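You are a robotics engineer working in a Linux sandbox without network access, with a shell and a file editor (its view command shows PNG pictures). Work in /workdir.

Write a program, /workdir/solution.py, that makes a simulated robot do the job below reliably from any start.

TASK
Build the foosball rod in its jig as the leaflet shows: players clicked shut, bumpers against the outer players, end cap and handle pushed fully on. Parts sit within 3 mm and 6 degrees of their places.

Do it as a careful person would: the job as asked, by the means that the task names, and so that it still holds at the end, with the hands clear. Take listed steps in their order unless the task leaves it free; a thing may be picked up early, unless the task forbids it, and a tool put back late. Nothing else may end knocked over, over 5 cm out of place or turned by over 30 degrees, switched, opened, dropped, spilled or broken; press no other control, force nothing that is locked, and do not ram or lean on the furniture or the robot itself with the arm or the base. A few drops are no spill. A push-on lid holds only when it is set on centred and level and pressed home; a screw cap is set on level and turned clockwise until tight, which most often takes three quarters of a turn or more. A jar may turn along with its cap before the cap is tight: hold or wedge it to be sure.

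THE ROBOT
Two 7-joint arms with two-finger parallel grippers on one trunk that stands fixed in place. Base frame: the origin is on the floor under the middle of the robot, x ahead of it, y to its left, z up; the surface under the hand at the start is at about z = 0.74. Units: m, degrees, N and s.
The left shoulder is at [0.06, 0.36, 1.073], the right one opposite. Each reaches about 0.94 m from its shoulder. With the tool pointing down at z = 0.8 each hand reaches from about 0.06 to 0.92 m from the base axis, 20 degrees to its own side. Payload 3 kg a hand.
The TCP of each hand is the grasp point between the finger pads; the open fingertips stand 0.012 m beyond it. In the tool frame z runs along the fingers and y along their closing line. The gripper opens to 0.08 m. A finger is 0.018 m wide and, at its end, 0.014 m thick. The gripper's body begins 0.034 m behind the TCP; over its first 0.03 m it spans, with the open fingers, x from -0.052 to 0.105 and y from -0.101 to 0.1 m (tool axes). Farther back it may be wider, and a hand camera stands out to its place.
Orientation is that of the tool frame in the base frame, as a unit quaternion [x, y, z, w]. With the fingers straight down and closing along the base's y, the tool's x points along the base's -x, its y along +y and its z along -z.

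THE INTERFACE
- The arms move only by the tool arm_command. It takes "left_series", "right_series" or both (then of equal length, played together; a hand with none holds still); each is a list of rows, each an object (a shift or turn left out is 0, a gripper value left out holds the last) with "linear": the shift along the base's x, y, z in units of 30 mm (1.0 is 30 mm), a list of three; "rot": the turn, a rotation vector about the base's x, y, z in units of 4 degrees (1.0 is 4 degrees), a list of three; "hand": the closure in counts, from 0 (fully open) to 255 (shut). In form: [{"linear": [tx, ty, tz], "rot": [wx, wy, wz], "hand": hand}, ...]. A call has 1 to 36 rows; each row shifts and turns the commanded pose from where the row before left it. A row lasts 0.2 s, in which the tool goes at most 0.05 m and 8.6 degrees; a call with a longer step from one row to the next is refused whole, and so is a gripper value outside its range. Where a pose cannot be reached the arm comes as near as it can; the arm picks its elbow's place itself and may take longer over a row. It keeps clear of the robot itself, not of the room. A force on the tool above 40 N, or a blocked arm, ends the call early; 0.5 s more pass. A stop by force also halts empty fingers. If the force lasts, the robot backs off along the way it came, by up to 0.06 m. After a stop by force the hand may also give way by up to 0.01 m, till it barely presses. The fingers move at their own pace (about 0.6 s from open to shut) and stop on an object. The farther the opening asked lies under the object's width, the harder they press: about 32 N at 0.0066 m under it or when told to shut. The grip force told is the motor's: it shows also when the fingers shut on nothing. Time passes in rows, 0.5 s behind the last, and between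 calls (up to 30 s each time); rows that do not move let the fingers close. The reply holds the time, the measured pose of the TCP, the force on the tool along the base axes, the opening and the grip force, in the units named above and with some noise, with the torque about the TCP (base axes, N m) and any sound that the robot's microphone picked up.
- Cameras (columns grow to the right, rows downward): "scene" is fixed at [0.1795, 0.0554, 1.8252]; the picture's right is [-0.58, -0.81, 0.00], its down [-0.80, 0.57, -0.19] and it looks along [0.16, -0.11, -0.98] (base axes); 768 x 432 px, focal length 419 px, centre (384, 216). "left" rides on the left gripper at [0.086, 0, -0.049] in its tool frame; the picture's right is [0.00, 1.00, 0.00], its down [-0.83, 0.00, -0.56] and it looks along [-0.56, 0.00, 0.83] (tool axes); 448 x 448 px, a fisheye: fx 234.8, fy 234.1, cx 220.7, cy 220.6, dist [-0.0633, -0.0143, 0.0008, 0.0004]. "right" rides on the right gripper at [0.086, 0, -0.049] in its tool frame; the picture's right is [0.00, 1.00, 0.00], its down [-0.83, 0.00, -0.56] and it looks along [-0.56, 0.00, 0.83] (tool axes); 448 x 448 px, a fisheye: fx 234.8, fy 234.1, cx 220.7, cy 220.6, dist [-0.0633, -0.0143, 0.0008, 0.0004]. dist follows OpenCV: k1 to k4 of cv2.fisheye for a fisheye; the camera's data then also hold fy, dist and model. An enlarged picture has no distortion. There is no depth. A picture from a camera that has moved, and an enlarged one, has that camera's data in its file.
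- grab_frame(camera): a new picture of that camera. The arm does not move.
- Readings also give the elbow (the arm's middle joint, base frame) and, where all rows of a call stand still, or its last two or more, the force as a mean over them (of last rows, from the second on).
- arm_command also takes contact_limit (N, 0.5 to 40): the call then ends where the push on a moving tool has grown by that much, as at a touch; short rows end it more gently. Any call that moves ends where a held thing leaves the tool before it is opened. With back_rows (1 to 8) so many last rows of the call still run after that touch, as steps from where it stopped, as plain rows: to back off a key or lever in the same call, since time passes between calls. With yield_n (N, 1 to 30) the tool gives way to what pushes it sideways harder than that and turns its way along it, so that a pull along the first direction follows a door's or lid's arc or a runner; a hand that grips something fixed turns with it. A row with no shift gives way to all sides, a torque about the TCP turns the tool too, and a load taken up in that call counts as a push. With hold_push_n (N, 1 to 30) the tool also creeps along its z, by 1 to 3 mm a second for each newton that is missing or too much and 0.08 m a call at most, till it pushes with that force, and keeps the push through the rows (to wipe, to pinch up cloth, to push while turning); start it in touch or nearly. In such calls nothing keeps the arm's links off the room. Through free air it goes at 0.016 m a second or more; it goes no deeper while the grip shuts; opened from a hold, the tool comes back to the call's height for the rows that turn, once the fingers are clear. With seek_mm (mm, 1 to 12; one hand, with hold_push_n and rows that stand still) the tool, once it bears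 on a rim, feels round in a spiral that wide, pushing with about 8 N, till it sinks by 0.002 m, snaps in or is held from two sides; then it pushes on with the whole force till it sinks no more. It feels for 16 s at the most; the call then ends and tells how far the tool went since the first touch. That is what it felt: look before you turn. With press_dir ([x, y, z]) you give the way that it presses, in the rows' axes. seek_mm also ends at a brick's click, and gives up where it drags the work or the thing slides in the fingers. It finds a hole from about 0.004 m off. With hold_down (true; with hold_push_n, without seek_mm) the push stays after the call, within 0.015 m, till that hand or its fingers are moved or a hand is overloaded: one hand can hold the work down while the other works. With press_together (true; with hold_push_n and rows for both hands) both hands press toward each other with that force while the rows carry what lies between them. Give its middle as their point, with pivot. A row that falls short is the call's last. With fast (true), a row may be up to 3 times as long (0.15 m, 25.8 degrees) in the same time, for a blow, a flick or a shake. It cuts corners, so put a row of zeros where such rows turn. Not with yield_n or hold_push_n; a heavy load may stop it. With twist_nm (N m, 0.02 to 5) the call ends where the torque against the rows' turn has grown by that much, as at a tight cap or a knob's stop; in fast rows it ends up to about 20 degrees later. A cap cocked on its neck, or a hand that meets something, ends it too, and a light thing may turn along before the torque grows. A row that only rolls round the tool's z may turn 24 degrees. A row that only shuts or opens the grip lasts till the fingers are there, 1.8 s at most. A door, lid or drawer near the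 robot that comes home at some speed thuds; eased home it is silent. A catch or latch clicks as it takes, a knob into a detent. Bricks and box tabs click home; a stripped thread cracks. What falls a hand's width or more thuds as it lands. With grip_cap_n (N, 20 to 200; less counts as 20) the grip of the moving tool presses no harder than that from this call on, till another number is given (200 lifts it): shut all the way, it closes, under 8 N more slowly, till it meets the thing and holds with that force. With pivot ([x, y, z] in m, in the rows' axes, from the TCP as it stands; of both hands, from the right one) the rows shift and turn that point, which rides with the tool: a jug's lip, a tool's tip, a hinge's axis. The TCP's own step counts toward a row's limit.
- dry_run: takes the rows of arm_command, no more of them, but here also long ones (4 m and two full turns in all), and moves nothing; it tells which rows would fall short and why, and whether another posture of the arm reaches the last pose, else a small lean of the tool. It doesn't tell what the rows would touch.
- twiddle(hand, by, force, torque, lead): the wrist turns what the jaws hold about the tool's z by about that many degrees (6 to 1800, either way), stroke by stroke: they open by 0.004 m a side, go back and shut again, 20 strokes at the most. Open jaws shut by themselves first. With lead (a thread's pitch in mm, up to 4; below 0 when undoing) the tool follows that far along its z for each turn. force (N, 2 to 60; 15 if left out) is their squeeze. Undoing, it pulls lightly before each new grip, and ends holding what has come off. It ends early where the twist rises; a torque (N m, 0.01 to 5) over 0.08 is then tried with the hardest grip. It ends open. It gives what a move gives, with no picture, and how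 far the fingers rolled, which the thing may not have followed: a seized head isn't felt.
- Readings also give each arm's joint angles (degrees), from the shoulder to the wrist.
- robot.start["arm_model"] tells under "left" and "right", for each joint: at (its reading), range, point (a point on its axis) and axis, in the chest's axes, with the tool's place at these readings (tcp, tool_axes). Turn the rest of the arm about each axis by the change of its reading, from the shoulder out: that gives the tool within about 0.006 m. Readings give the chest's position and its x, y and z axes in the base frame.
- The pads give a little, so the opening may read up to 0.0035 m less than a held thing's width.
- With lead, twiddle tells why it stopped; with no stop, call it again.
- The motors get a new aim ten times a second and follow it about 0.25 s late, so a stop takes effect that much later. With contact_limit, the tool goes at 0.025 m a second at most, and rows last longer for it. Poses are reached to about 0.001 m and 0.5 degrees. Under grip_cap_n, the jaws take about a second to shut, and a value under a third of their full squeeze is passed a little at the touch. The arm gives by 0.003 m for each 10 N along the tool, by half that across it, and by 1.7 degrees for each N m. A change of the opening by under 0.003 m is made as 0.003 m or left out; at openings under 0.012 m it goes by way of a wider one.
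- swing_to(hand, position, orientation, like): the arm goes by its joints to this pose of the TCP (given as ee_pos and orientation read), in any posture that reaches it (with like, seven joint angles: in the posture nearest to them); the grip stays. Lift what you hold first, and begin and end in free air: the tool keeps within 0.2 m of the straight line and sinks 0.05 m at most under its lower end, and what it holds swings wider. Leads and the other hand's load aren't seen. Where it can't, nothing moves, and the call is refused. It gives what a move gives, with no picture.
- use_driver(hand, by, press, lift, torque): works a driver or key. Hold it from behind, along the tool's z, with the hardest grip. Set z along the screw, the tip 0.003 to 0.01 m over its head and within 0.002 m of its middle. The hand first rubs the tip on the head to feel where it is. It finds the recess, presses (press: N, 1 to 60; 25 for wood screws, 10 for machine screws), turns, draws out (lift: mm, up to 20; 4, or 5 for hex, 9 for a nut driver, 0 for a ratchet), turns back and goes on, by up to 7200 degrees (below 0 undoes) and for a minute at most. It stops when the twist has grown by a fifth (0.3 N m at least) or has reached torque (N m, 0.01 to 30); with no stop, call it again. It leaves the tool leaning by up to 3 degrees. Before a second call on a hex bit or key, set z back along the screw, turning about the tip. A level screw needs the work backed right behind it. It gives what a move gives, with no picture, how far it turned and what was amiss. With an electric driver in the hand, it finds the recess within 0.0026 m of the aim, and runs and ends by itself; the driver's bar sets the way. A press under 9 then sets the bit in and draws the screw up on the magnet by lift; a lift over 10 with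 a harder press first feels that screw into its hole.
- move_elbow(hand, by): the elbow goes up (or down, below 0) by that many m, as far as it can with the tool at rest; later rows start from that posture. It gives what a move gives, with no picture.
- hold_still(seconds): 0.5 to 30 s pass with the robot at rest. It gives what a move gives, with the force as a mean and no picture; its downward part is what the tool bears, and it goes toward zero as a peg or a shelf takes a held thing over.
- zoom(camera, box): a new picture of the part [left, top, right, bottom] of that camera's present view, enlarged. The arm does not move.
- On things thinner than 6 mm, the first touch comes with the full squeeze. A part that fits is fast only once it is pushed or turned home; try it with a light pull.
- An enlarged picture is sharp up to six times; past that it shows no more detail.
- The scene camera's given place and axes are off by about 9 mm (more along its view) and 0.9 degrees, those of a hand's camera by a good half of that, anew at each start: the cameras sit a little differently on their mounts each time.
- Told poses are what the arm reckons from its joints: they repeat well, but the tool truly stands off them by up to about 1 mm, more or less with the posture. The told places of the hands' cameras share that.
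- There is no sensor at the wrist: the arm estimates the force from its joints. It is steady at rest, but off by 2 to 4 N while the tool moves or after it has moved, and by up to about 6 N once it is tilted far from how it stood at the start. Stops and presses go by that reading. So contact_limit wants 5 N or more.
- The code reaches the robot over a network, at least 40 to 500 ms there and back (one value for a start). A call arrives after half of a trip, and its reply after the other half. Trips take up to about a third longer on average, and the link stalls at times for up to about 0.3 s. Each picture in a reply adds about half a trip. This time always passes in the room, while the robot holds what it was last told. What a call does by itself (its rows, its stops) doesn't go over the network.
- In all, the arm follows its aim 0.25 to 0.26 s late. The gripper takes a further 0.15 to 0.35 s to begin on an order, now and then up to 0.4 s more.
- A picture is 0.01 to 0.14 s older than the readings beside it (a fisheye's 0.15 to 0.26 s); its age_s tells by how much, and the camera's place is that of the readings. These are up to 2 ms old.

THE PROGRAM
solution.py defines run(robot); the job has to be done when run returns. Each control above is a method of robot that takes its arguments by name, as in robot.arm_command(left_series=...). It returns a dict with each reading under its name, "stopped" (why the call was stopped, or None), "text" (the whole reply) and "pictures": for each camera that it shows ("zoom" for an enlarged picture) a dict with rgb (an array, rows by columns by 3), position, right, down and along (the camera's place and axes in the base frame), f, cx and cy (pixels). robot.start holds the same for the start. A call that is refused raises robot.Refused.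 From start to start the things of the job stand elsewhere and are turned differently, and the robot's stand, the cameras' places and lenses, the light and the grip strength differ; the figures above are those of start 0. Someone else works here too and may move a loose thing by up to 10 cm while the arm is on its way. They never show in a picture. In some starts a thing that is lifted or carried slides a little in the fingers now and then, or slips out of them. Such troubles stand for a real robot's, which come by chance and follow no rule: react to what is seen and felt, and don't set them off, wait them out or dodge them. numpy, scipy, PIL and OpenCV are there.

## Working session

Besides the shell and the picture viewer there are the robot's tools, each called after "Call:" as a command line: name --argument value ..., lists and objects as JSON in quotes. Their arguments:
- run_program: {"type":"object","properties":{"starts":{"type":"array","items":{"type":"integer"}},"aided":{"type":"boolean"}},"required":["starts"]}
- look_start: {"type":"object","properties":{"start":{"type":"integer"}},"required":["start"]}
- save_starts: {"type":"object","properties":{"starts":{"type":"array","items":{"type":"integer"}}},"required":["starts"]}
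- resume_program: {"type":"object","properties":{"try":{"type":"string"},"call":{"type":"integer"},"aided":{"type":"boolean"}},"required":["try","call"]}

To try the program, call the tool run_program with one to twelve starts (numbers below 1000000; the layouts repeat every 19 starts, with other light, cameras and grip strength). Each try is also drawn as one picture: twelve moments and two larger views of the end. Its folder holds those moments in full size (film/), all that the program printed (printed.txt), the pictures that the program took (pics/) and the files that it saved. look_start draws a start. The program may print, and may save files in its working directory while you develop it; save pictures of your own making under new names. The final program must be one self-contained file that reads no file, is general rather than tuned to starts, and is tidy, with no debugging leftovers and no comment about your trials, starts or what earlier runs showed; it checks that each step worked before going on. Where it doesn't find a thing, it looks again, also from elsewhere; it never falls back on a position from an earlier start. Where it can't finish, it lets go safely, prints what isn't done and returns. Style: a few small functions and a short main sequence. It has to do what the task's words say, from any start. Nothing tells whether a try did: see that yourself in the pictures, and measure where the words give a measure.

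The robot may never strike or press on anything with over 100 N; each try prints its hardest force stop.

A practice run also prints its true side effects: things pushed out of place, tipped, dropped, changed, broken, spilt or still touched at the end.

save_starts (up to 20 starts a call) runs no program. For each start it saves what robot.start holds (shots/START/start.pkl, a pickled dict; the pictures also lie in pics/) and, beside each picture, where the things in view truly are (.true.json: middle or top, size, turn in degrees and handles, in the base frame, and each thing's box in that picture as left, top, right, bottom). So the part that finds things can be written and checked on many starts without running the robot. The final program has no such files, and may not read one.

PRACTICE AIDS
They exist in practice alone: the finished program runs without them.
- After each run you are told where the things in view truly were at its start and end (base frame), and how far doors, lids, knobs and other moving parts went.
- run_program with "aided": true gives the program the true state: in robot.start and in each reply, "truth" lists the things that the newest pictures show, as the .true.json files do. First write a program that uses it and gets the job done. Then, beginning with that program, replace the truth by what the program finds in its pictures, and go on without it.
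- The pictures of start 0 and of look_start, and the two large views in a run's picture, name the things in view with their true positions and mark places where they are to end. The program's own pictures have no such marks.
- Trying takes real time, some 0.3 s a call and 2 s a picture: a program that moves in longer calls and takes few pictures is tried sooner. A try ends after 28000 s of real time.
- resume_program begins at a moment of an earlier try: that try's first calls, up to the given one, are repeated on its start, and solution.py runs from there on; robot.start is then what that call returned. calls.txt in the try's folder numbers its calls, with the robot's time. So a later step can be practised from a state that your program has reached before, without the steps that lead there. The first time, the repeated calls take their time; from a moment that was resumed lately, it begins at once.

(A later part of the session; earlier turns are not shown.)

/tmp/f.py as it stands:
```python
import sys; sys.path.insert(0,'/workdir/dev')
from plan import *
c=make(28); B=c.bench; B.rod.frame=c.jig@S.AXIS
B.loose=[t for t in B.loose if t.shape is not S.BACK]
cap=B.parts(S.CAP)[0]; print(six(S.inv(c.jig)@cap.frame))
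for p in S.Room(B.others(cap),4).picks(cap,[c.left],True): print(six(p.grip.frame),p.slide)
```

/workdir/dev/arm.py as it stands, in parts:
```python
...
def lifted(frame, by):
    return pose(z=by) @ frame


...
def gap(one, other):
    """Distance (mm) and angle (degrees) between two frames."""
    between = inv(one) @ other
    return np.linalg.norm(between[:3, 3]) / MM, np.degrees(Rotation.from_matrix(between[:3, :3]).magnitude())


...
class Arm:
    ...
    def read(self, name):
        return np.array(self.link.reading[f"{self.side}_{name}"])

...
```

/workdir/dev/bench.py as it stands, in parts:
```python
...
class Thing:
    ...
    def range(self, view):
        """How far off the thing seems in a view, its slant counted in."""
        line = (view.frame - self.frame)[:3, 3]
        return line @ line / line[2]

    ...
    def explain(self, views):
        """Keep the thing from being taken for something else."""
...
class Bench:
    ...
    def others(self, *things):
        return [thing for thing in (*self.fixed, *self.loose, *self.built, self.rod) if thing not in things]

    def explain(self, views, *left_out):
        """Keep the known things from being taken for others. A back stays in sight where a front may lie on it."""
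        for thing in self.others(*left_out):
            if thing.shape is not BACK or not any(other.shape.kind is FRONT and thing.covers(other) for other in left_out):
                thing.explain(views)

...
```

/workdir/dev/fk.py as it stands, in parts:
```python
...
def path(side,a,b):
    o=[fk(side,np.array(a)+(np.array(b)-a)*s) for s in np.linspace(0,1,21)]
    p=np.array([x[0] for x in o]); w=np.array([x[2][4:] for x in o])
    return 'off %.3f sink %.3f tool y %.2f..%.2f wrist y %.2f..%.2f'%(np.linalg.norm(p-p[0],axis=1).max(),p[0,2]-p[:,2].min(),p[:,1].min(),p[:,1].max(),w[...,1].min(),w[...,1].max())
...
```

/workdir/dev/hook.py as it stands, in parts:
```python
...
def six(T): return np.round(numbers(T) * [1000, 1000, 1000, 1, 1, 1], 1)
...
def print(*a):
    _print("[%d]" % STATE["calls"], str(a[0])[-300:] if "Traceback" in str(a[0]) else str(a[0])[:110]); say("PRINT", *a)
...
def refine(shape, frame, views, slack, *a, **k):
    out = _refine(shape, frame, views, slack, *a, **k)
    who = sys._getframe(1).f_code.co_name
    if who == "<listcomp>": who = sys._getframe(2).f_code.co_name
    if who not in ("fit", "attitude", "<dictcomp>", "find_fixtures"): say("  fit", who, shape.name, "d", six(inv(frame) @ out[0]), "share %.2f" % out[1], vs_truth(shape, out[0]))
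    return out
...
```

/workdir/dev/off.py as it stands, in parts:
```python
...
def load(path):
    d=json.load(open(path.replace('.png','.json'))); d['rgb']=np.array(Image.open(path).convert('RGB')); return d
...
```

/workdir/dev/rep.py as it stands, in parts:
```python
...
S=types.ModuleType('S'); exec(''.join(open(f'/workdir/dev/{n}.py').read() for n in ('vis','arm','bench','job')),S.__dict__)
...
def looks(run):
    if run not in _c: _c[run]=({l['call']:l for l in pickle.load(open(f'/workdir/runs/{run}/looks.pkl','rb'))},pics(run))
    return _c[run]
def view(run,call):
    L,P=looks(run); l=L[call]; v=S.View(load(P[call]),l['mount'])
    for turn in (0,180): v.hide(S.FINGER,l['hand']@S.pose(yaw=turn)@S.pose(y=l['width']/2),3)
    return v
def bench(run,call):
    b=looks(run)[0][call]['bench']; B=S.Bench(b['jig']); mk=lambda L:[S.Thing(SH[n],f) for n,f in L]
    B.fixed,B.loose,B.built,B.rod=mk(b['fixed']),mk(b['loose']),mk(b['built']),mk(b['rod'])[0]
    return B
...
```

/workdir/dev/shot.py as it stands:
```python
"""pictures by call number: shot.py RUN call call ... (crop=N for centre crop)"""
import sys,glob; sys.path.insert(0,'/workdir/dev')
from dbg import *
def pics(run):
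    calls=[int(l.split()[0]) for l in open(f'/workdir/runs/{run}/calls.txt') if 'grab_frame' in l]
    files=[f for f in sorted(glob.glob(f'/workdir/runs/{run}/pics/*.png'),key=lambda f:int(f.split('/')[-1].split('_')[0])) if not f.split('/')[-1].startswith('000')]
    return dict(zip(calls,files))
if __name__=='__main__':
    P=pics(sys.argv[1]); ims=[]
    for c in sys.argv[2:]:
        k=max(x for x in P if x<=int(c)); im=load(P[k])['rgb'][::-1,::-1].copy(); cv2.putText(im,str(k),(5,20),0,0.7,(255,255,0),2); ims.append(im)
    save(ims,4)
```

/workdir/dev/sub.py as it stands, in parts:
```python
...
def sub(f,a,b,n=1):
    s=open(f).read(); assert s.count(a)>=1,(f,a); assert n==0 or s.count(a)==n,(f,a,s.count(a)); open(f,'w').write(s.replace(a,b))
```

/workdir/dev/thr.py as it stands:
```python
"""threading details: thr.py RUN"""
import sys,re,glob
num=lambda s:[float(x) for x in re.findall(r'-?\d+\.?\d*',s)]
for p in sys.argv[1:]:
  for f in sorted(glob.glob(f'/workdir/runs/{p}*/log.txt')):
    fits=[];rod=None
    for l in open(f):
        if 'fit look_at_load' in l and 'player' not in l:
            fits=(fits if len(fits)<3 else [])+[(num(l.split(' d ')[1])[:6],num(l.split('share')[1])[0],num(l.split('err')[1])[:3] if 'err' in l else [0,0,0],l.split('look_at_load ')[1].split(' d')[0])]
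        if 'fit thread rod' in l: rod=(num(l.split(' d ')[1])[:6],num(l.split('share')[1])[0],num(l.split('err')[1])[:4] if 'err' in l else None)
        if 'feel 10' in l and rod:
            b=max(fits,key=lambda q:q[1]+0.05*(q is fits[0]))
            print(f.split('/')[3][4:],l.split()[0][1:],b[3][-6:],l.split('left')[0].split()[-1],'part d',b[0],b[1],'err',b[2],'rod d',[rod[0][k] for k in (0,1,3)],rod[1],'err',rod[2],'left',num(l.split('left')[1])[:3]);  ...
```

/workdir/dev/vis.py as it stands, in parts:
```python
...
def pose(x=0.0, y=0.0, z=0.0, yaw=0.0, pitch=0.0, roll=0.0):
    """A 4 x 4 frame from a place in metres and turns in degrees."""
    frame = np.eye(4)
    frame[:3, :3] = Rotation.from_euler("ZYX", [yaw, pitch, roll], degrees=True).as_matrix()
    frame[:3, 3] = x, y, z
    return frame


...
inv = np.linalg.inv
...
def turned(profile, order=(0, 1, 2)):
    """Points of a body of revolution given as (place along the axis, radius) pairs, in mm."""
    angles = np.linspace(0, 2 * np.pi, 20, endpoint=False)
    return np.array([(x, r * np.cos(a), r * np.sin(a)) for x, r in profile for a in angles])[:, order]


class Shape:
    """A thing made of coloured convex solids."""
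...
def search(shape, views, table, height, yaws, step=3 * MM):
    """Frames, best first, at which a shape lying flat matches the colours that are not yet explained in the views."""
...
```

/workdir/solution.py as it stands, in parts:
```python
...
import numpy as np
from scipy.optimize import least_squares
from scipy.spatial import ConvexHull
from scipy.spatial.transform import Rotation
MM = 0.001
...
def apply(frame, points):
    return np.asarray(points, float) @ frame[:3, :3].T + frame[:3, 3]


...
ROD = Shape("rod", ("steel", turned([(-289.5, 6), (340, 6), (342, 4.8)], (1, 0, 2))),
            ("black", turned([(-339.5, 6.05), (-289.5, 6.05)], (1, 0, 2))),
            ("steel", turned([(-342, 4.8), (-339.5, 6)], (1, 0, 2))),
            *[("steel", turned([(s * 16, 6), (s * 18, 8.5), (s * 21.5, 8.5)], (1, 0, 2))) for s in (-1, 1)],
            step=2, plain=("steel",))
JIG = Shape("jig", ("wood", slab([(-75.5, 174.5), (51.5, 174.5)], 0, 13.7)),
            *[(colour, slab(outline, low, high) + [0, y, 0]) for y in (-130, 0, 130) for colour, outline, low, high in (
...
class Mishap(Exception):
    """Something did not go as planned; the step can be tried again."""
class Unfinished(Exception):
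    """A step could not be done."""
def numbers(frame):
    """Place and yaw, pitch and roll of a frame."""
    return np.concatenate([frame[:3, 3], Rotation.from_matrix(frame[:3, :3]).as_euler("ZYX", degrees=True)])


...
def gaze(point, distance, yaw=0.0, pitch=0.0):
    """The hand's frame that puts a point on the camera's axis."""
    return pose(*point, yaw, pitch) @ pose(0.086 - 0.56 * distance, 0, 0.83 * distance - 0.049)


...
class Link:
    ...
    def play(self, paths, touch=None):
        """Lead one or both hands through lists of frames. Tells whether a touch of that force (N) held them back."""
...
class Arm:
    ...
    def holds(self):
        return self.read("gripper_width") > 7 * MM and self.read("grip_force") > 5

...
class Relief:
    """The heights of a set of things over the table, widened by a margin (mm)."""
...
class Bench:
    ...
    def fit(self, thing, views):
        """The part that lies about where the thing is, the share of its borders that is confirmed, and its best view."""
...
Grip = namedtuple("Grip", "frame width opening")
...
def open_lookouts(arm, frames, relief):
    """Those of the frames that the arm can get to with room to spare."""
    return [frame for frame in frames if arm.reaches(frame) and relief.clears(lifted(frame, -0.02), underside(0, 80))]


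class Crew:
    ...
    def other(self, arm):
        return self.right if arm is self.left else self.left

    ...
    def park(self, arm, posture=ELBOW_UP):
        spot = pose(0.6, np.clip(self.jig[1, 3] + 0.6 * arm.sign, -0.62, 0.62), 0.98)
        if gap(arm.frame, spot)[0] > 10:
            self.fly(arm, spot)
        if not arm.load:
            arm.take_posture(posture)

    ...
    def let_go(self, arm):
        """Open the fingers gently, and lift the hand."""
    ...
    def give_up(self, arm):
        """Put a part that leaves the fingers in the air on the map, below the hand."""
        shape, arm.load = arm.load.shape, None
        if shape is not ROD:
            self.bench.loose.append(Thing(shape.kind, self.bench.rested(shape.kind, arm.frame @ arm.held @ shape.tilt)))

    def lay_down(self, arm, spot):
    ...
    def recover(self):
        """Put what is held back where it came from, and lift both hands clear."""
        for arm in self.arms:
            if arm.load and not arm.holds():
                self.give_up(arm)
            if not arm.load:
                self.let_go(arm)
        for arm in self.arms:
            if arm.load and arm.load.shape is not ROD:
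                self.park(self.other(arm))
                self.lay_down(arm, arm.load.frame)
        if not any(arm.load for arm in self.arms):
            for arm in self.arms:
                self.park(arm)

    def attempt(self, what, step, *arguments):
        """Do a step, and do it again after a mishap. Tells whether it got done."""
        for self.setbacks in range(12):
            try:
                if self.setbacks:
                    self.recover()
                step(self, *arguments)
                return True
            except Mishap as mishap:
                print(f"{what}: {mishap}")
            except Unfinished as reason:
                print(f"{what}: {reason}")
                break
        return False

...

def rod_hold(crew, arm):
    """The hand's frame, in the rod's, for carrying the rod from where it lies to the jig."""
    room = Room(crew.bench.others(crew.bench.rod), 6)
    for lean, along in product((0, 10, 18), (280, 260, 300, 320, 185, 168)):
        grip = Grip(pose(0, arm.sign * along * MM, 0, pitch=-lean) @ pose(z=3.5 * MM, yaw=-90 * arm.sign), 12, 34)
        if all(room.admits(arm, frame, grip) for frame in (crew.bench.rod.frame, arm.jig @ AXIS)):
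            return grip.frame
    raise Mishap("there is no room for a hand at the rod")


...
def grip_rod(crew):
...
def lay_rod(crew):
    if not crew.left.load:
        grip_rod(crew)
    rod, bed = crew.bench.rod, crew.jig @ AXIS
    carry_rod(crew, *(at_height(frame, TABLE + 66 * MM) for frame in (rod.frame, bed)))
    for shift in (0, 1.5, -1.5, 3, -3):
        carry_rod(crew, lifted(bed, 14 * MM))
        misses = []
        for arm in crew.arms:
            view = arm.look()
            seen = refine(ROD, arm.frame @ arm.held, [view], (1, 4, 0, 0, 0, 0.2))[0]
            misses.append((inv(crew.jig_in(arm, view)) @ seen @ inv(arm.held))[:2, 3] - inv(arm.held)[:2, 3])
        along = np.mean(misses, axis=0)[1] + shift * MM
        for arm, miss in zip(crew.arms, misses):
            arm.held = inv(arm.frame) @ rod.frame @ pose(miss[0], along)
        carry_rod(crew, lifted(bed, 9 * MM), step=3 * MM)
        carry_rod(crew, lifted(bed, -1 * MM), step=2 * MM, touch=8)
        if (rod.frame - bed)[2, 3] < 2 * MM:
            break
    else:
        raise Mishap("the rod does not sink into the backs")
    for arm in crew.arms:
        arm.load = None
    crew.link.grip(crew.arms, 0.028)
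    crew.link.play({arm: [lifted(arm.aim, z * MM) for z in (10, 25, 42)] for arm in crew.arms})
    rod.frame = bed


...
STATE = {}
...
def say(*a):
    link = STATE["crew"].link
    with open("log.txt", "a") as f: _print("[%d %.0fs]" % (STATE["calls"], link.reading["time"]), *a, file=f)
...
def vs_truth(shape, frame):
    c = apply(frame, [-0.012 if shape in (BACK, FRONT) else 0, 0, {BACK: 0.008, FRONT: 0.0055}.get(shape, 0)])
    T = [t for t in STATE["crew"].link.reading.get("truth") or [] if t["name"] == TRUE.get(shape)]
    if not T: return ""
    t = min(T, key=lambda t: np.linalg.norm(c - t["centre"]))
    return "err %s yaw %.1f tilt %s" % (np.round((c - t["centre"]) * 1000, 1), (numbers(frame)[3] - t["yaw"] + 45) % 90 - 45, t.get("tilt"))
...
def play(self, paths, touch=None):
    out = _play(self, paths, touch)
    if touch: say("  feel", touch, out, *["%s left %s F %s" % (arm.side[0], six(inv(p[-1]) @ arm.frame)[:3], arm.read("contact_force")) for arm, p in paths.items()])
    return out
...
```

```bash
cd /workdir && python dev/thr.py 065 | tail -30; grep -l leant runs/065*/log.txt; cat dev/slips.py; cat dev/rep.py
```

```text
start74 510 nd cap l part d [-0.4, -0.1, -0.0, -0.0, -0.1, 0.0] 0.73 err [0.8, -2.7, -0.8] rod d [-1.2, -0.1, 0.4] 0.73 err [0.1, -1.2, 1.0, -0.1] left [0.9, 0.2, -0.2]
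start74 543 handle r part d [-2.2, 0.7, 0.4, 0.1, -0.6, -0.0] 0.58 err [-1.0, -1.0, 0.2] rod d [-0.6, 1.1, -0.2] 0.79 err [-1.6, 0.7, 0.0, -0.1] left [-0.3, -0.5, -0.0]
start75 384 bumper l part d [-2.0, -0.2, 1.1, -0.0, -0.7, -0.0] 0.9 err [0.2, 1.5, 1.2] rod d [0.5, 0.1, 0.0] 0.68 err [1.1, -0.4, 0.0, 0.2] left [0.1, -0.3, 0.6]
start75 419 bumper r part d [-1.4, 0.2, 0.6, 0.0, -0.4, 0.0] 0.75 err [-0.2, -1.7, 0.8] rod d [0.3, 1.1, 0.3] 0.7 err [-0.2, -0.6, 1.0, 0.4] left [-0.1, -0.2, 0.2]
start75 466 nd cap l part d [-0.6, -0.2, 0.5, -0.0, -0.4, -0.0] 0.79 err [-0.0, 0.2, 0.4] rod d [0.1, 0.1, 0.1] 0.59 err [0.8, -0.4, 0.0, 0.4] left [0.1, 0.0, -0.3]
start75 506 handle r part d [-0.9, 0.0, 0.9, 0.1, -1.3, 0.0] 0.53 err [-0.0, -1.3, 0.1] rod d [0.5, 1.3, 0.2] 0.54 err [-0.1, -0.4, 1.0, -0.7] left [0.4, 0.0, -0.2]
start76 349 bumper l part d [-1.6, 0.7, 1.0, 0.1, -0.7, -0.1] 0.85 err [0.5, 0.7, 0.9] rod d [0.0, 0.2, 0.1] 0.73 err [1.3, 0.7, 1.0, 0.1] left [-0.1, 0.4, 0.1]
start76 381 bumper r part d [-0.5, 0.2, 1.0, 0.0, -0.5, -0.0] 0.88 err [0.5, -1.3, 0.6] rod d [-0.1, 0.2, -0.3] 0.67 err [0.9, 0.5, 1.0, -0.4] left [-0.1, 0.3, 0.1]
start76 432 nd cap l part d [0.4, 0.5, 0.4, 0.0, -0.3, -0.0] 0.74 err [1.2, -0.1, 0.5] rod d [0.4, 0.1, -0.2] 0.79 err [1.7, 0.7, 1.0, -0.2] left [0.2, 0.4, 0.0]
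start76 464 handle r part d [-1.6, 0.2, -0.2, -0.2, -0.9, 0.0] 0.44 err [0.3, -1.0, 0.3] rod d [-0.4, 0.1, -0.3] 0.56 err [0.6, 0.4, 0.0, 0.6] left [0.2, -0.1, 0.7]
start77 374 bumper l part d [-1.3, 0.4, 0.9, 0.1, -0.7, -0.0] 0.82 err [-0.8, -0.1, 0.3] rod d [0.3, 0.2, -0.2] 0.81 err [-0.8, 0.7, 0.0, -0.0] left [0.2, 0.5, 0.4]
start77 407 bumper r part d [-5.0, 0.4, 1.2, 0.0, -0.9, -0.0] 0.98 err [-0.3, -1.3, 0.6] rod d [0.7, 0.2, -0.4] 0.63 err [1.1, -0.2, 0.0, -0.6] left [0.4, 0.3, 0.5]
start77 454 nd cap l part d [-1.0, 0.5, 1.0, -0.0, -0.9, 0.0] 0.6 err [-0.6, -1.6, 0.5] rod d [0.8, 0.2, -0.4] 0.69 err [-0.4, 0.7, 0.0, -0.2] left [0.5, 0.3, -0.2]
start77 490 handle r part d [-1.5, 0.4, 0.4, 0.1, -0.7, -0.0] 0.58 err [-0.3, -1.3, 0.7] rod d [0.8, 0.2, 0.0] 0.73 err [1.3, -0.3, 0.0, -0.2] left [0.1, 0.5, 0.2]
start78 343 bumper l part d [-0.2, 0.6, 1.0, 0.1, -0.1, -0.0] 0.92 err [0.2, 0.8, 0.3] rod d [0.6, 0.1, -0.0] 0.6 err [0.7, 0.3, 0.0, -0.1] left [-0.2, -0.2, 0.1]
start78 377 bumper r part d [4.3, 0.5, 1.4, 0.0, 0.4, 0.0] 0.89 err [-0.8, -1.4, 1.8] rod d [0.1, 0.2, -0.3] 0.61 err [-0.1, 0.2, 1.0, -0.3] left [-0.1, 0.2, 0.6]
start78 430 nd cap l part d [2.0, 0.5, 1.0, -0.0, 0.0, 0.0] 0.5 err [0.2, -1.9, -0.1] rod d [0.5, 0.1, -0.1] 0.64 err [0.6, 0.3, 1.0, -0.1] left [0.5, -0.6, -0.4]
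start78 462 handle r part d [-0.4, 0.2, 0.6, 0.0, -1.1, 0.0] 0.46 err [-0.4, -0.5, 0.2] rod d [-0.4, 0.5, -0.1] 0.75 err [-0.6, 0.5, 0.0, -0.1] left [0.3, 0.1, 0.5]
start79 358 bumper l part d [0.2, 0.9, 1.5, 0.0, -0.3, -0.0] 0.87 err [0.5, 1.3, 1.3] rod d [-0.0, 0.1, -0.0] 0.74 err [0.7, -0.2, 1.0, 0.0] left [0.2, -0.8, 0.4]
start79 393 bumper r part d [-0.3, 0.2, 0.1, 0.1, -0.0, -0.0] 0.88 err [0.6, -0.7, 0.4] rod d [-0.8, 0.1, -0.2] 0.68 err [-0.5, 0.7, 1.0, 0.1] left [-0.5, -0.4, -0.0]
start79 442 nd cap l part d [0.6, 0.9, 0.6, -0.0, 0.2, 0.0] 0.64 err [1.0, -0.9, 0.8] rod d [0.4, -0.0, -0.3] 0.81 err [0.2, -0.3, 0.0, -0.3] left [-0.2, -0.5, -0.3]
start79 506 handle r part d [-0.5, 0.1, -0.0, -0.1, -0.1, -0.0] 0.36 err [0.7, -0.9, -0.0] rod d [-0.8, 2.6, -0.4] 0.8 err [-0.6, 3.2, 0.0, -0.0] left [-0.1, -0.7, -0.2]
start80 509 bumper l part d [-2.5, -0.0, 1.3, 0.0, -0.5, 0.0] 0.95 err [-0.3, 1.8, 1.4] rod d [0.9, -0.0, -0.4] 0.32 err [0.7, 1.0, 1.0, -0.3] left [0.3, 0.1, 0.6]
start80 546 bumper r part d [-0.7, 0.4, 1.2, 0.0, -0.6, 0.0] 0.79 err [-0.3, -0.6, 0.7] rod d [-0.1, -1.1, -0.4] 0.62 err [-0.3, 0.5, 0.0, -0.3] left [-0.1, 0.8, 0.2]
start80 601 nd cap l part d [0.2, -0.3, -0.3, 0.0, 0.3, -0.0] 0.75 err [0.1, 0.4, 0.6] rod d [0.5, 0.0, -0.2] 0.36 err [0.3, 1.1, 1.0, -0.1] left [-0.0, -0.0, -0.2]
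start80 634 handle r part d [-1.4, 0.1, 0.4, -0.1, -0.7, -0.0] 0.38 err [0.5, -2.0, 1.1] rod d [-0.4, -1.1, -0.1] 0.78 err [-0.6, -0.4, 0.0, -0.1] left [-0.2, 0.0, -0.0]
start81 359 bumper l part d [-0.6, 0.3, 0.6, 0.1, -0.3, -0.0] 0.89 err [0.2, 0.2, 0.8] rod d [-0.0, 0.2, 0.0] 0.75 err [1.9, 1.1, 1.0, 0.2] left [0.5, 0.0, 0.0]
start81 393 bumper r part d [-1.5, 0.5, 0.7, 0.0, -0.4, -0.0] 0.8 err [-0.9, -2.1, 1.3] rod d [-0.8, -0.0, -0.1] 0.67 err [-0.8, 0.5, 0.0, 0.1] left [0.1, -0.4, 0.0]
start81 448 nd cap l part d [0.8, 0.3, 0.7, 0.0, -0.1, -0.0] 0.49 err [-0.0, -2.0, -0.7] rod d [-0.2, 0.2, 0.1] 0.64 err [0.7, 1.1, 0.0, 0.4] left [-0.3, 0.1, 0.1]
start81 486 handle r part d [-0.8, 0.6, -0.4, 0.1, -0.4, -0.0] 0.59 err [-0.8, -0.9, -0.1] rod d [-0.0, 0.2, 0.1] 0.71 err [-0.1, 0.8, 0.0, 0.2] left [0.5, -0.0, -0.0]
import glob,re,sys
for f in sorted(sum((glob.glob(f'/workdir/runs/{a}*/log.txt') for a in sys.argv[1:]),[])):
    out=[];last=None
    for l in open(f):
        if not l.startswith('['): continue
        c=l[1:].split()[0]
        if '] take ' in l: out.append(' '+{'back':'b','front':'f','bumper':'u','cap':'c','handle':'h'}[re.search(r'take (?:player |end )?(\w+)',l).group(1)]+('L' if ' left ' in l else 'R'))
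        if 'fit look_at_load' in l and c!=last:
            last=c; d=[float(x) for x in re.search(r'd \[([^\]]*)\]',l).group(1).split()]
            if max(abs(d[0])/1.5,abs(d[2]),abs(d[4])/1.5)>2: out.append('(%.0f,%.0f,p%.0f)'%(d[0],d[2],d[4]))
        if 'left the tool' in l: out.append('!!r'+re.search(r'row (\d+)',l).group(1))
    print(f.split('/')[3],''.join(out))
"""offline replay of looks: rep.py RUN call ... (draws the map before the look, and what observe makes of it)"""
import sys,types,pickle; sys.path.insert(0,'/workdir/dev')
from shot import *
S=types.ModuleType('S'); exec(''.join(open(f'/workdir/dev/{n}.py').read() for n in ('vis','arm','bench','job')),S.__dict__)
SH={s.name:s for s in (S.BACK,S.FRONT,S.BUMPER,S.CAP,S.HANDLE,S.ROD,S.JIG,S.ROD_REST,S.LEAFLET,*S.RESTS)}
TRUE={'player back':S.BACK,'striped player front':S.FRONT,'rubber bumper':S.BUMPER,'end cap':S.CAP,'rod handle':S.HANDLE}
_c={}
def looks(run):
    if run not in _c: _c[run]=({l['call']:l for l in pickle.load(open(f'/workdir/runs/{run}/looks.pkl','rb'))},pics(run))
    return _c[run]
def view(run,call):
    L,P=looks(run); l=L[call]; v=S.View(load(P[call]),l['mount'])
    for turn in (0,180): v.hide(S.FINGER,l['hand']@S.pose(yaw=turn)@S.pose(y=l['width']/2),3)
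    return v
def bench(run,call):
    b=looks(run)[0][call]['bench']; B=S.Bench(b['jig']); mk=lambda L:[S.Thing(SH[n],f) for n,f in L]
    B.fixed,B.loose,B.built,B.rod=mk(b['fixed']),mk(b['loose']),mk(b['built']),mk(b['rod'])[0]
    return B
def draw(v,things,sc=1.5,col=(255,0,0),im=None):
    if im is None: im=cv2.resize((v.rgb*(0.6+0.4*v.clear[...,None])).astype('u1'),None,fx=sc,fy=sc)
    for t in things:
        pl=S.inv(v.frame)@t.frame
        try: p=t.shape.outline(S.inv(pl)[:3,3])[0]
        except Exception: continue
        for u in v.project(S.apply(pl,p)): cv2.circle(im,tuple(np.round((u+.5)*sc-.5).astype(int)),0,col,-1)
    return im
if __name__=='__main__':
    ims=[]
    for a in sys.argv[1:]:
        if '_' in a: run=a; continue
        c=max(k for k in looks(run)[0] if k<=int(a)); v=view(run,c); B=bench(run,c); old=list(B.loose)
        im=draw(v,[S.Thing(t.shape,t.frame) for t in old],col=(255,0,0)); B.observe([v])
        im=draw(v,[t for t in B.loose if t not in old],col=(0,255,255),im=im)[::-1,::-1].copy()
        cv2.putText(im,f'{run} {c}',(5,20),0,0.6,(255,255,0),2); ims.append(im)
        print(run,c,'new',[(t.shape.name,six(S.inv(B.jig)@t.frame)[[0,1,3]]) for t in B.loose if t not in old],'gone',[(t.shape.name,round(t.range(v),2),round(t.visible(v),2),round(t.shows(v,v.maps),2)) for t in old if t not in B.loose])
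    save(ims,3)
```

```bash
cd /workdir && ls -t pics | head -60; python dev/slips.py 058 065 | cut -c1-200
```

```text
m.png
layouts.png
m2.png
all2.png
all1.png
all0.png
058_start62  bR bL bR bR hR cL uL uR fR fR fR fR uL uR cL hR
058_start63  bL bR bL bL hR cL uL uR fR fR fR fR fR uL uR cL hR
058_start64  bR bL bL bL hR fR fR fR fR fR uL(-1,2,p-1) uR cL hR
058_start65  bR bL bL bL bL hR cL uR uL fR fL(3,-0,p-1) fR fR uL uR cL hR
058_start66  bL bR bL bL uL fR fR fR!!r14 fR fR fR fR uL uR cL cL cL cL cL cL cL cL
058_start67  bR bL bL bL hR uR uL fR!!r6 fR fR fR fL fL fR fR uL uR cL hR
058_start68  bR bR bL bL!!r3 bL hR uR uL fR fR fR fR uL uR cL hR
058_start69  bL bR!!r10 bR bR bL hR cL uL uR fR fL fR fR!!r2 fR uL uR cL hR
058_start70  bR bL bL hR uL fL fL fR fR uL uR cL hR
058_start71  bR bL bL bL hR cL uR uL fR fR fR fR uL uR cL hR
065_start66  bL bR bL bL bL(-1,-0,p-4) cL uL fR fR fR(2,-1,p-4) fR fR uL uR uR cL hR!!r2
065_start72  bR bL bL bL hR uR uL fR fR fR fR fR uL uR cL hR
065_start73  bR(0,-2,p-4) bL bL bL hR cL uR uL fR fR fR uL uR cL hR
065_start74  bR(0,-2,p-4) bR bL bL hR uR fR!!r7 fR fR!!r2 fR fL fR fR uL(-5,2,p-1) uR(-3,0,p-1) cL hR
065_start75  bR bR bL bL bL hR cL uL uR fR fL fR fR uL uR cL hR
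065_start76  bR bL bL bL hR cL uR uL fR fR fR fR uL uR cL hR
065_start77  bL bR bL hR uL uR fR fR fR fR fR fR uL uR(-5,1,p-1) cL hR
065_start78  bR bR bL bL hR cL uR fR fR fR fR uL uR cL hR
065_start79  bR bR bL hR cL uL uR fR fR fR fR(1,-1,p-5) fR uL uR cL hR!!r2 hR
065_start80  bR(0,-1,p-4) bL bL hR!!r2 hR cL uR uL fR fR fL!!r2 fR fR(-0,-2,p-3) fR fR uL uL!!r8 uL uL uR cL hR
065_start81  bR bL bR bR hR cL uL uR fR fR fR fR uL uR cL hR
```

View /workdir/runs/065_start66/film.png

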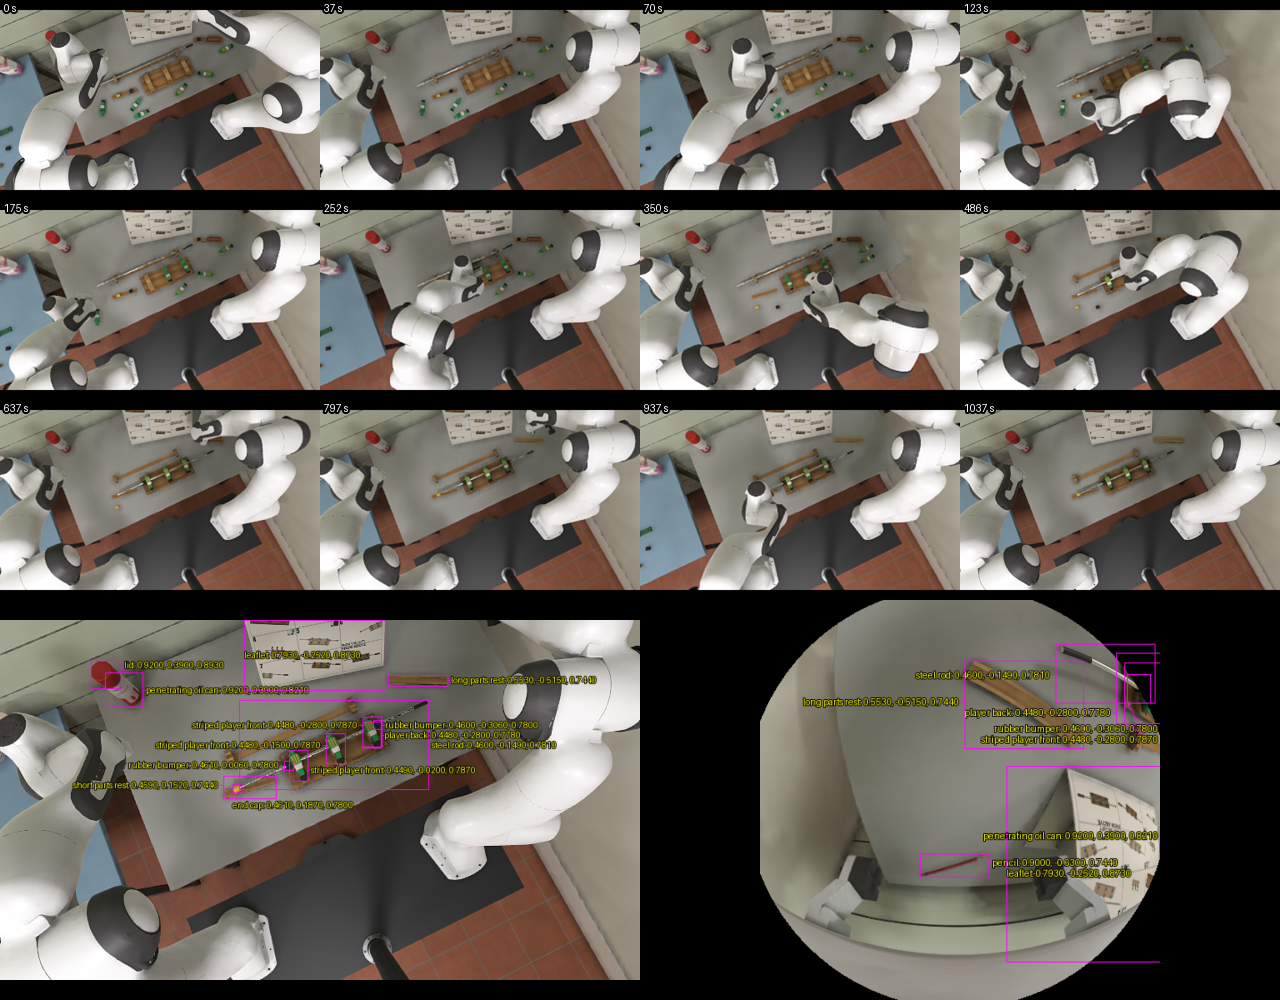

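```bash
cd /workdir && cat build.sh dev/sub.py && cat dev/{vis,arm,bench,job}.py > /tmp/f.py && python - <<'E'
import ast,re,collections
src=open('/tmp/f.py').read(); t=ast.parse(src)
names=collections.Counter(re.findall(r'[A-Za-z_]\w*',src))
print('once:',[n for n,c in names.items() if c==1 and (re.search(r'(def|class|import|,) '+n+r'\b',src) and n in {x.name for x in ast.walk(t) if isinstance(x,(ast.FunctionDef,ast.ClassDef,ast.alias))} or n.isupper())])
L=src.split('\n'); print(len(L), collections.Counter(min(len(l)//10*10,140) for l in L if len(l)>100))
print('no doc:',[x.name for x in ast.walk(t) if isinstance(x,(ast.FunctionDef,ast.ClassDef)) and not ast.get_docstring(x)])
print('long:',sorted(((x.end_lineno-x.lineno+1,x.name) for x in ast.walk(t) if isinstance(x,ast.FunctionDef)),reverse=True)[:16])
E
python -m pyflakes --version; python -m black --version; python --version
```

```text
#!/bin/bash
cd /workdir && cat dev/vis.py dev/arm.py dev/bench.py dev/job.py > solution.py && if [ "$1" != final ]; then cat dev/hook.py >> solution.py; fi && python -c "import solution"
A,B,J,V,H='dev/arm.py','dev/bench.py','dev/job.py','dev/vis.py','dev/hook.py'
def sub(f,a,b,n=1):
    s=open(f).read(); assert s.count(a)>=1,(f,a); assert n==0 or s.count(a)==n,(f,a,s.count(a)); open(f,'w').write(s.replace(a,b))
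once: ['numpy', 'least_squares', 'INTER_LINEAR', 'BORDER_CONSTANT', 'N', 'TCP', 'run']
1501 Counter({100: 65, 110: 55, 120: 42, 130: 11, 140: 2})
no doc: ['apply', 'ramp', 'head', 'lifted', 'at_height', 'usual_grip', 'build_in', 'lay_back', 'grip_rod', 'lay_rod', 'fit_bumpers', 'fit_ends', 'run', '__init__', '__init__', 'placed', 'errors', 'border', '__init__', 'call', 'grip', '__init__', 'read', 'frame', 'holds', 'reaches', 'rows', 'move', 'grip', 'look', '__init__', 'stray', 'points', 'middle', 'visible', 'plain_in', '__init__', 'cells', '__init__', 'parts', 'missing', 'lose', 'on_table', 'others', '__init__', '__init__', 'other', 'park', 'view', 'find_jig', 'lookout', 'survey', 'lay_down', 'retire', 'builders', 'in_the_way', 'hand']
long: [(31, 'borders'), (29, 'search'), (28, 'refine'), (27, 'drag'), (26, 'lay_rod'), (25, 'examine'), (24, 'thread'), (24, 'take'), (22, 'press_home'), (20, 'hand_over'), (19, 'observe'), (19, 'colour_maps'), (18, 'tip_out'), (17, 'set_right'), (17, 'clear_lane'), (16, 'parts')]
Python 3.13.15
python3.13: No module named pyflakes
python3.13: No module named black
```

```bash
cd /workdir && mkdir -p dev/old65 && cp dev/{vis,arm,bench,job,hook}.py dev/old65/ && cat > dev/t_rod.py <<'E'
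import sys,time; sys.path.insert(0,'/workdir/dev')
from rep import *
rng=np.random.default_rng(0)
BAND=S.Shape("band",("black",S.turned([(-25,6),(25,6)],(1,0,2))))
for run in sys.argv[1:]:
    L,P=looks(run); calls=[c for c in sorted(L) if L[c]['bench'] is None]
    first=min(c for c in L if L[c]['bench']); B=bench(run,first); true=B.rod.frame
    views=[view(run,c) for c in calls[-6:]]
    views=[views[k] for k in (0,2,3,5)]
    for th in B.others(B.rod): th.explain(views)
    t0=time.time()
    for z in (0.01,0.025,0.04):
        f=S.search(BAND,views,B.jig,z,range(-30,31,5))
        print(run,z,[(round(float(s),2),np.round(six(S.inv(true@S.pose(y=-0.3145))@fr)[[0,1,3]]).tolist()) for s,fr in f[:3]])
    print(time.time()-t0)
E
python dev/t_rod.py 065_start72 065_start73 065_start74 065_start75 065_start76 065_start77
```

```text
065_start72 0.01 [(0.74, [8.0, 3.0, -1.0]), (0.5, [-60.0, 299.0, -1.0]), (0.48, [-60.0, 323.0, -1.0])]
065_start72 0.025 [(0.79, [-1.0, 0.0, -1.0]), (0.49, [-66.0, 296.0, -1.0]), (0.47, [-66.0, 326.0, -1.0])]
065_start72 0.04 [(0.88, [-301.0, 562.0, -1.0]), (0.86, [-300.0, 586.0, -1.0]), (0.79, [-10.0, -3.0, -1.0])]
0.31450748443603516
065_start73 0.01 [(0.64, [12.0, -10.0, 2.0]), (0.49, [-92.0, 485.0, 2.0]), (0.46, [-91.0, 461.0, 2.0])]
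065_start73 0.025 [(0.72, [2.0, -4.0, 2.0]), (0.47, [-98.0, 497.0, 2.0]), (0.45, [-98.0, 473.0, 2.0])]
065_start73 0.04 [(0.91, [-344.0, 669.0, 2.0]), (0.91, [-347.0, 740.0, 2.0]), (0.87, [-345.0, 693.0, 2.0])]
0.3246912956237793
065_start74 0.01 [(0.62, [10.0, -9.0, 0.0]), (0.34, [16.0, 15.0, -15.0]), (0.33, [-61.0, 203.0, 0.0])]
065_start74 0.025 [(0.71, [1.0, -4.0, 0.0]), (0.33, [7.0, 21.0, -15.0]), (0.33, [-67.0, 197.0, 0.0])]
065_start74 0.04 [(0.87, [-305.0, 30.0, 0.0]), (0.86, [-312.0, 762.0, 0.0]), (0.83, [-305.0, 54.0, 0.0])]
0.2890458106994629
065_start75 0.01 [(0.67, [6.0, -2.0, 5.0]), (0.46, [-61.0, 103.0, 5.0]), (0.4, [-88.0, 383.0, 5.0])]
065_start75 0.025 [(0.7, [0.0, -3.0, 0.0]), (0.46, [-66.0, 87.0, 5.0]), (0.37, [-88.0, 326.0, 5.0])]
065_start75 0.04 [(0.9, [-351.0, 554.0, 5.0]), (0.87, [-354.0, 578.0, 5.0]), (0.87, [-356.0, 605.0, 5.0])]
0.299668550491333
065_start76 0.01 [(0.7, [9.0, -4.0, -4.0]), (0.57, [20.0, 497.0, -4.0]), (0.52, [-54.0, 433.0, -4.0])]
065_start76 0.025 [(0.75, [-0.0, -0.0, 1.0]), (0.56, [-56.0, 436.0, -4.0]), (0.54, [11.0, 498.0, -4.0])]
065_start76 0.04 [(0.88, [-322.0, 35.0, -4.0]), (0.88, [-324.0, 8.0, -4.0]), (0.82, [-326.0, -16.0, -4.0])]
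0.30909180641174316
065_start77 0.01 [(0.6, [6.0, 2.0, 4.0]), (0.48, [-45.0, 77.0, 4.0]), (0.47, [-66.0, 352.0, 4.0])]
065_start77 0.025 [(0.64, [-0.0, -1.0, 4.0]), (0.44, [-38.0, -190.0, 4.0]), (0.43, [-50.0, 71.0, 4.0])]
065_start77 0.04 [(0.9, [-275.0, -164.0, 4.0]), (0.88, [-278.0, -122.0, 4.0]), (0.87, [-279.0, -98.0, 4.0])]
0.30316829681396484
```

```bash
cd /workdir && cat > dev/t_rod.py <<'E'
import sys,time; sys.path.insert(0,'/workdir/dev')
from rep import *
from itertools import product
rng=np.random.default_rng(0)
BAND=S.Shape("band",("black",S.turned([(-25,6),(25,6)],(1,0,2))))
for run in sys.argv[1:]:
    L,P=looks(run); calls=[c for c in sorted(L) if L[c]['bench'] is None]
    first=min(c for c in L if L[c]['bench']); B=bench(run,first); true=B.rod.frame
    views=[view(run,c) for c in calls[-6:]]
    views=[views[k] for k in (0,2,3,5)]
    B.explain(views,B.rod)
    t0=time.time()
    old=true@S.pose(*rng.uniform(-.06,.06,2))@S.pose(y=-0.3145)
    bands=[(s-S.gap(f,old)[0]/500,S.lifted(f,z)) for z in (0.01,0.025,0.04) for s,f in S.search(BAND,views,B.jig,z,range(-30,31,5))]
    band=max(bands,key=lambda b:b[0])[1]
    fits=[S.refine(S.ROD,band@S.pose(yaw=yaw,roll=roll)@S.pose(y=0.3145),views,(8,8,8,1.5,0,1.5),reaches=(10,6,4,2,1.2)) for yaw,roll in product(range(-8,9,2),(-3,0,3))]
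    fits.sort(key=lambda f:-f[1])
    print(run,round(time.time()-t0,1),[(round(float(f[1]),2),six(S.inv(true)@f[0]).tolist()) for f in fits[:1]], np.round([f[1] for f in fits[:8]],2))
E
python dev/t_rod.py 065_start7{2,3,4,5,6,7,8,9} 065_start8{0,1}
```

```text
065_start72 2.8 [(0.63, [1.22, -0.22, 7.9, -0.17, -0.04, 1.91])] [0.63 0.62 0.62 0.61 0.58 0.53 0.53 0.45]
065_start73 2.8 [(0.68, [9.5, 2.31, -6.23, -2.4, 0.08, -2.23])] [0.68 0.65 0.63 0.62 0.61 0.61 0.47 0.46]
065_start74 2.9 [(0.66, [14.21, -1.26, -13.99, -1.64, 0.07, -1.22])] [0.66 0.66 0.66 0.62 0.61 0.55 0.5  0.46]
065_start75 2.8 [(0.62, [11.96, -2.65, -25.42, -2.48, -0.12, -4.4])] [0.62 0.61 0.6  0.59 0.58 0.53 0.49 0.46]
065_start76 2.8 [(0.59, [8.96, 0.59, -18.17, -1.69, 0.04, -2.85])] [0.59 0.58 0.58 0.56 0.56 0.52 0.51 0.44]
065_start77 3.0 [(0.63, [14.75, -1.51, -24.74, -2.72, -0.11, -4.2])] [0.63 0.63 0.61 0.58 0.57 0.57 0.44 0.43]
065_start78 2.8 [(0.49, [-4.05, -0.3, 9.5, 1.18, 0.0, 2.35])] [0.49 0.47 0.46 0.46 0.45 0.43 0.43 0.42]
065_start79 2.8 [(0.58, [11.27, 1.13, -23.6, -2.08, -0.02, -4.02])] [0.58 0.54 0.51 0.47 0.46 0.42 0.39 0.39]
065_start80 2.9 [(0.62, [-2.47, -0.59, 10.44, 0.48, -0.04, 2.35])] [0.62 0.59 0.58 0.57 0.57 0.55 0.46 0.46]
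065_start81 2.9 [(0.6, [16.7, -2.95, -33.31, -3.1, -0.11, -5.92])] [0.6  0.58 0.56 0.56 0.56 0.52 0.43 0.43]
```

```bash
cd /workdir && python - <<'E'
exec(open('dev/sub.py').read())
sub(V,"from scipy.optimize import least_squares\n","")
sub(V,'''JIG = Shape("jig"''','''BAND = Shape("black band", ("black", turned([(-25, 6), (25, 6)], (1, 0, 2))))
JIG = Shape("jig"''')
sub(J,'''        """Put what is held back where it came from, and lift both hands clear."""
        for arm in self.arms:
            if arm.load and not arm.holds():
                self.give_up(arm)
            if not arm.load:
                self.let_go(arm)
        for arm in self.arms:
            if arm.load and arm.load.shape is not ROD:
                self.park(self.other(arm))
                self.lay_down(arm, arm.load.frame)
        if not any(arm.load for arm in self.arms):
            for arm in self.arms:
                self.park(arm)
''','''        """Get ready to begin a step again. The rod stays in the hands if both still hold it."""
        for arm in self.arms:
            if arm.load and not arm.holds():
                self.give_up(arm)
            if not arm.load:
                self.let_go(arm)
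        if not all(arm.load for arm in self.arms):
            self.empty_hands()

    def empty_hands(self):
        """Lower the rod onto what is under it, put a part back where it came from, and park both arms."""
        if bearers := [arm for arm in self.arms if arm.load and arm.load.shape is ROD]:
            self.link.play({arm: [lifted(arm.aim, -z * MM) for z in range(2, 60, 2)] for arm in bearers}, 8)
            for arm in bearers:
                self.let_go(arm)
        for arm in self.arms:
            if arm.load:
                self.park(self.other(arm))
                self.lay_down(arm, arm.load.frame)
        for arm in self.arms:
            self.park(arm)
''')
sub(J,'''        self.recover()
        for arm in self.arms:
            self.park(arm)


def set_player''','''        self.recover()
        self.empty_hands()


def set_player''')
sub(J,'''def rod_hold(crew, arm):''','''def find_rod(crew):
    """Look for the rod anew from several sides: first for its black band, then for its heading and slant."""
    bench, band_to_rod = crew.bench, pose(y=0.3145)
    relief, near = Relief(bench.others(bench.rod), 10), bench.rod.frame @ inv(band_to_rod)
    views = [crew.view(arm, frame) for arm in crew.arms for frame in open_lookouts(
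        arm, [gaze(apply(bench.rod.frame, [0, 0.24 * arm.sign, 0]), 0.27, 0, pitch) for pitch in (32, 12, -8)], relief)]
    if len(views) < 2:
        raise Mishap("there is no place to look at the rod from")
    bench.explain(views, bench.rod)
    bands = [(score - gap(frame, near)[0] / 500, lifted(frame, height))
             for height in (0.01, 0.025, 0.04) for score, frame in search(BAND, views, crew.jig, height, range(-30, 31, 5))]
    band = max(bands, key=lambda candidate: candidate[0])[1]
    fits = [refine(ROD, band @ pose(yaw=yaw, roll=roll) @ band_to_rod, views, (8, 8, 8, 1.5, 0, 1.5), reaches=(10, 6, 4, 2, 1.2))
            for yaw, roll in product(range(-8, 9, 2), (-3, 0, 3))]
    frame, share, _ = max(fits, key=lambda fit: fit[1])
    if share < 0.3:
        raise Mishap("the rod was not seen")
    bench.rod.frame = frame


def rod_hold(crew, arm):''')
sub(J,'''    for lean, along in product((0, 10, 18), (280, 260, 300, 320, 185, 168)):
        grip = Grip(pose(0, arm.sign * along * MM, 0, pitch=-lean) @ pose(z=3.5 * MM, yaw=-90 * arm.sign), 12, 34)''',
'''    for height, lean, along in product((3.5, 7), (0, 10, 18), (280, 260, 300, 320, 185, 168)):
        grip = Grip(pose(0, arm.sign * along * MM, 0, pitch=-lean) @ pose(z=height * MM, yaw=-90 * arm.sign), 12, 34)''')
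sub(J,'''    if not crew.left.load:
        grip_rod(crew)''','''    if not crew.left.load:
        if crew.setbacks:
            find_rod(crew)
        grip_rod(crew)''')
E
cat > dev/exp20.py <<'E'

# test of the rod recovery: one hand opens while the rod is carried
_carry = carry_rod
def carry_rod(crew, *frames, **k):
    if not STATE.get("dropped"):
        STATE["dropped"] = True
        seed = int(abs(crew.link.robot.start["left_ee_pos"][0]) * 1e4)
        share = (0.0, 0.5, 1.0)[seed % 3]; arm = crew.arms[seed // 3 % 2]
        _carry(crew, frames[0], pose(*(numbers(frames[0]) * (1 - share) + numbers(frames[1]) * share)))
        say("TEST drop", arm.side, share); arm.grip(0.03); raise Mishap("test")
    return _carry(crew, *frames, **k)
_find = find_rod
def find_rod(crew):
    _find(crew); say("find_rod", six(inv(crew.jig) @ crew.bench.rod.frame), vs_truth(ROD, crew.bench.rod.frame))
_lay = lay_rod
def lay_rod(crew):
    _lay(crew); raise Unfinished("test over")
E
cat dev/{vis,arm,bench,job,hook}.py dev/exp20.py > solution.py && python -c "import solution"
```

```text
(no output)
```

Call:
run_program --starts '[72,73]' --aided true

```text
start 72: the program ran to its end; ended at 967 s after 503 calls; force stops 0; side effects: none; picture: runs/066_start72/film.png
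truly, at the start (base frame, m): player back middle [0.318, -0.138, 0.748], turned 153.0 degrees; player back middle [0.342, 0.073, 0.748], turned 45.0 degrees; player back middle [0.603, 0.208, 0.748], turned -50.0 degrees; steel rod middle [0.577, -0.085, 0.768], turned 1.0 degrees; rubber bumper middle [0.435, 0.096, 0.757], turned 87.0 degrees; rubber bumper middle [0.483, -0.435, 0.757], turned 3.0 degrees; end cap middle [0.44, 0.183, 0.756], turned -93.0 degrees; striped player front middle [0.317, -0.262, 0.745], turned -144.0 degrees; striped player front middle [0.452, -0.682, 0.745], turned -35.0 degrees; striped player front middle [0.603, -0.52, 0.745], turned 85.0 degrees; rod handle middle [0.49, -0.537, 0.76], turned 95.0 degrees; rod rest middle [0.578, -0.085, 0.754], turned -89.0 degrees; leaflet middle [0.782, -0.129, 0.873], turned -76.0 degrees; short parts rest middle [0.438, 0.141, 0.744], turned -93.0 degrees; long parts rest middle [0.488, -0.505, 0.744], turned -87.0 degrees; lid middle [0.92, 0.34, 0.893], turned -80.0 degrees
truly, at the end (base frame, m): player back middle [0.448, -0.2, 0.778], turned -90.0 degrees; player back middle [0.448, -0.33, 0.778], turned -90.0 degrees; player back middle [0.448, -0.07, 0.778], turned -90.0 degrees; steel rod middle [0.68, -0.139, 0.749], turned 29.0 degrees; rubber bumper middle [0.339, 0.099, 0.752], turned 0.0 degrees; rubber bumper middle [0.638, -0.44, 0.752], turned 0.0 degrees; end cap middle [0.441, 0.183, 0.756], turned -99.0 degrees; striped player front middle [0.32, -0.051, 0.745], turned 0.0 degrees; striped player front middle [0.452, -0.682, 0.745], turned -35.0 degrees; striped player front middle [0.6, -0.531, 0.745], turned 0.0 degrees; rod handle middle [0.395, -0.561, 0.754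], turned 0.0 degrees; long parts rest middle [0.487, -0.505, 0.744], turned -86.0 degrees; lid middle [0.92, 0.34, 0.893], turned -80.0 degrees; penetrating oil can middle [0.92, 0.34, 0.821], turned -80.0 degrees; pencil middle [0.9, -0.68, 0.744], turned -62.0 degrees; short parts rest middle [0.438, 0.141, 0.744], turned -93.0 degrees
[253] rod: test
[289] rod: the fingers did not shut on the part
[312] rod: the rod was not seen
[332] rod: there is no room for a hand at the rod
[353] rod: the rod was not seen
[374] rod: the rod was not seen
[394] rod: the rod was not seen
[414] rod: there is no room for a hand at the rod
[434] rod: the rod was not seen
[455] rod: the rod was not seen
[475] rod: the rod was not seen
[495] rod: the rod was not seen
[502] Not done: rod, player front, player front, player front, bumpers, end cap and handle

start 73: the program ran to its end; ended at 762 s after 502 calls; force stops 0; side effects: none; picture: runs/066_start73/film.png
truly, at the start (base frame, m): player back middle [0.423, 0.072, 0.748], turned 109.0 degrees; player back middle [0.717, 0.162, 0.748], turned 115.0 degrees; player back middle [0.488, 0.321, 0.748], turned -77.0 degrees; steel rod middle [0.703, -0.185, 0.768], turned -2.0 degrees; rubber bumper middle [0.539, 0.088, 0.757], turned 101.0 degrees; rubber bumper middle [0.597, -0.414, 0.757], turned -1.0 degrees; end cap middle [0.523, 0.173, 0.756], turned -79.0 degrees; striped player front middle [0.412, -0.224, 0.745], turned 50.0 degrees; striped player front middle [0.479, -0.407, 0.745], turned -84.0 degrees; striped player front middle [0.462, -0.561, 0.745], turned -1.0 degrees; rod handle middle [0.596, -0.517, 0.76], turned 90.0 degrees; short parts rest middle [0.531, 0.132, 0.744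], turned -79.0 degrees; long parts rest middle [0.596, -0.484, 0.744], turned -91.0 degrees
truly, at the end (base frame, m): player back middle [0.548, -0.28, 0.778], turned -90.0 degrees; player back middle [0.548, -0.02, 0.778], turned -90.0 degrees; player back middle [0.548, -0.15, 0.778], turned -90.0 degrees; steel rod middle [0.713, -0.186, 0.768], turned -5.0 degrees; rubber bumper middle [0.44, 0.089, 0.752], turned 0.0 degrees; rubber bumper middle [0.538, -0.551, 0.752], turned -180.0 degrees; end cap middle [0.439, 0.171, 0.75], turned 0.0 degrees; striped player front middle [0.412, -0.224, 0.745], turned 50.0 degrees; striped player front middle [0.479, -0.407, 0.745], turned -84.0 degrees; striped player front middle [0.462, -0.561, 0.745], turned -1.0 degrees; rod handle middle [0.657, -0.609, 0.755], turned 0.0 degrees; long parts rest middle [0.597, -0.484, 0.744], turned -92.0 degrees; short parts rest middle [0.532, 0.133, 0.744], turned -80.0 degrees
[188] making room for the rod: the part has left the fingers
[264] rod: test
[284] rod: there is no room for a hand at the rod
[300] rod: there is no room for a hand at the rod
[329] rod: the fingers did not shut on the part
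[348] rod: there is no room for a hand at the rod
[364] rod: there is no room for a hand at the rod
[380] rod: there is no room for a hand at the rod
[396] rod: there is no room for a hand at the rod
[412] rod: there is no room for a hand at the rod
[443] rod: the fingers did not shut on the part
[475] rod: the fingers did not shut on the part
[494] rod: there is no room for a hand at the rod
[501] Not done: rod, player front, player front, player front, bumpers, end cap and handle
```

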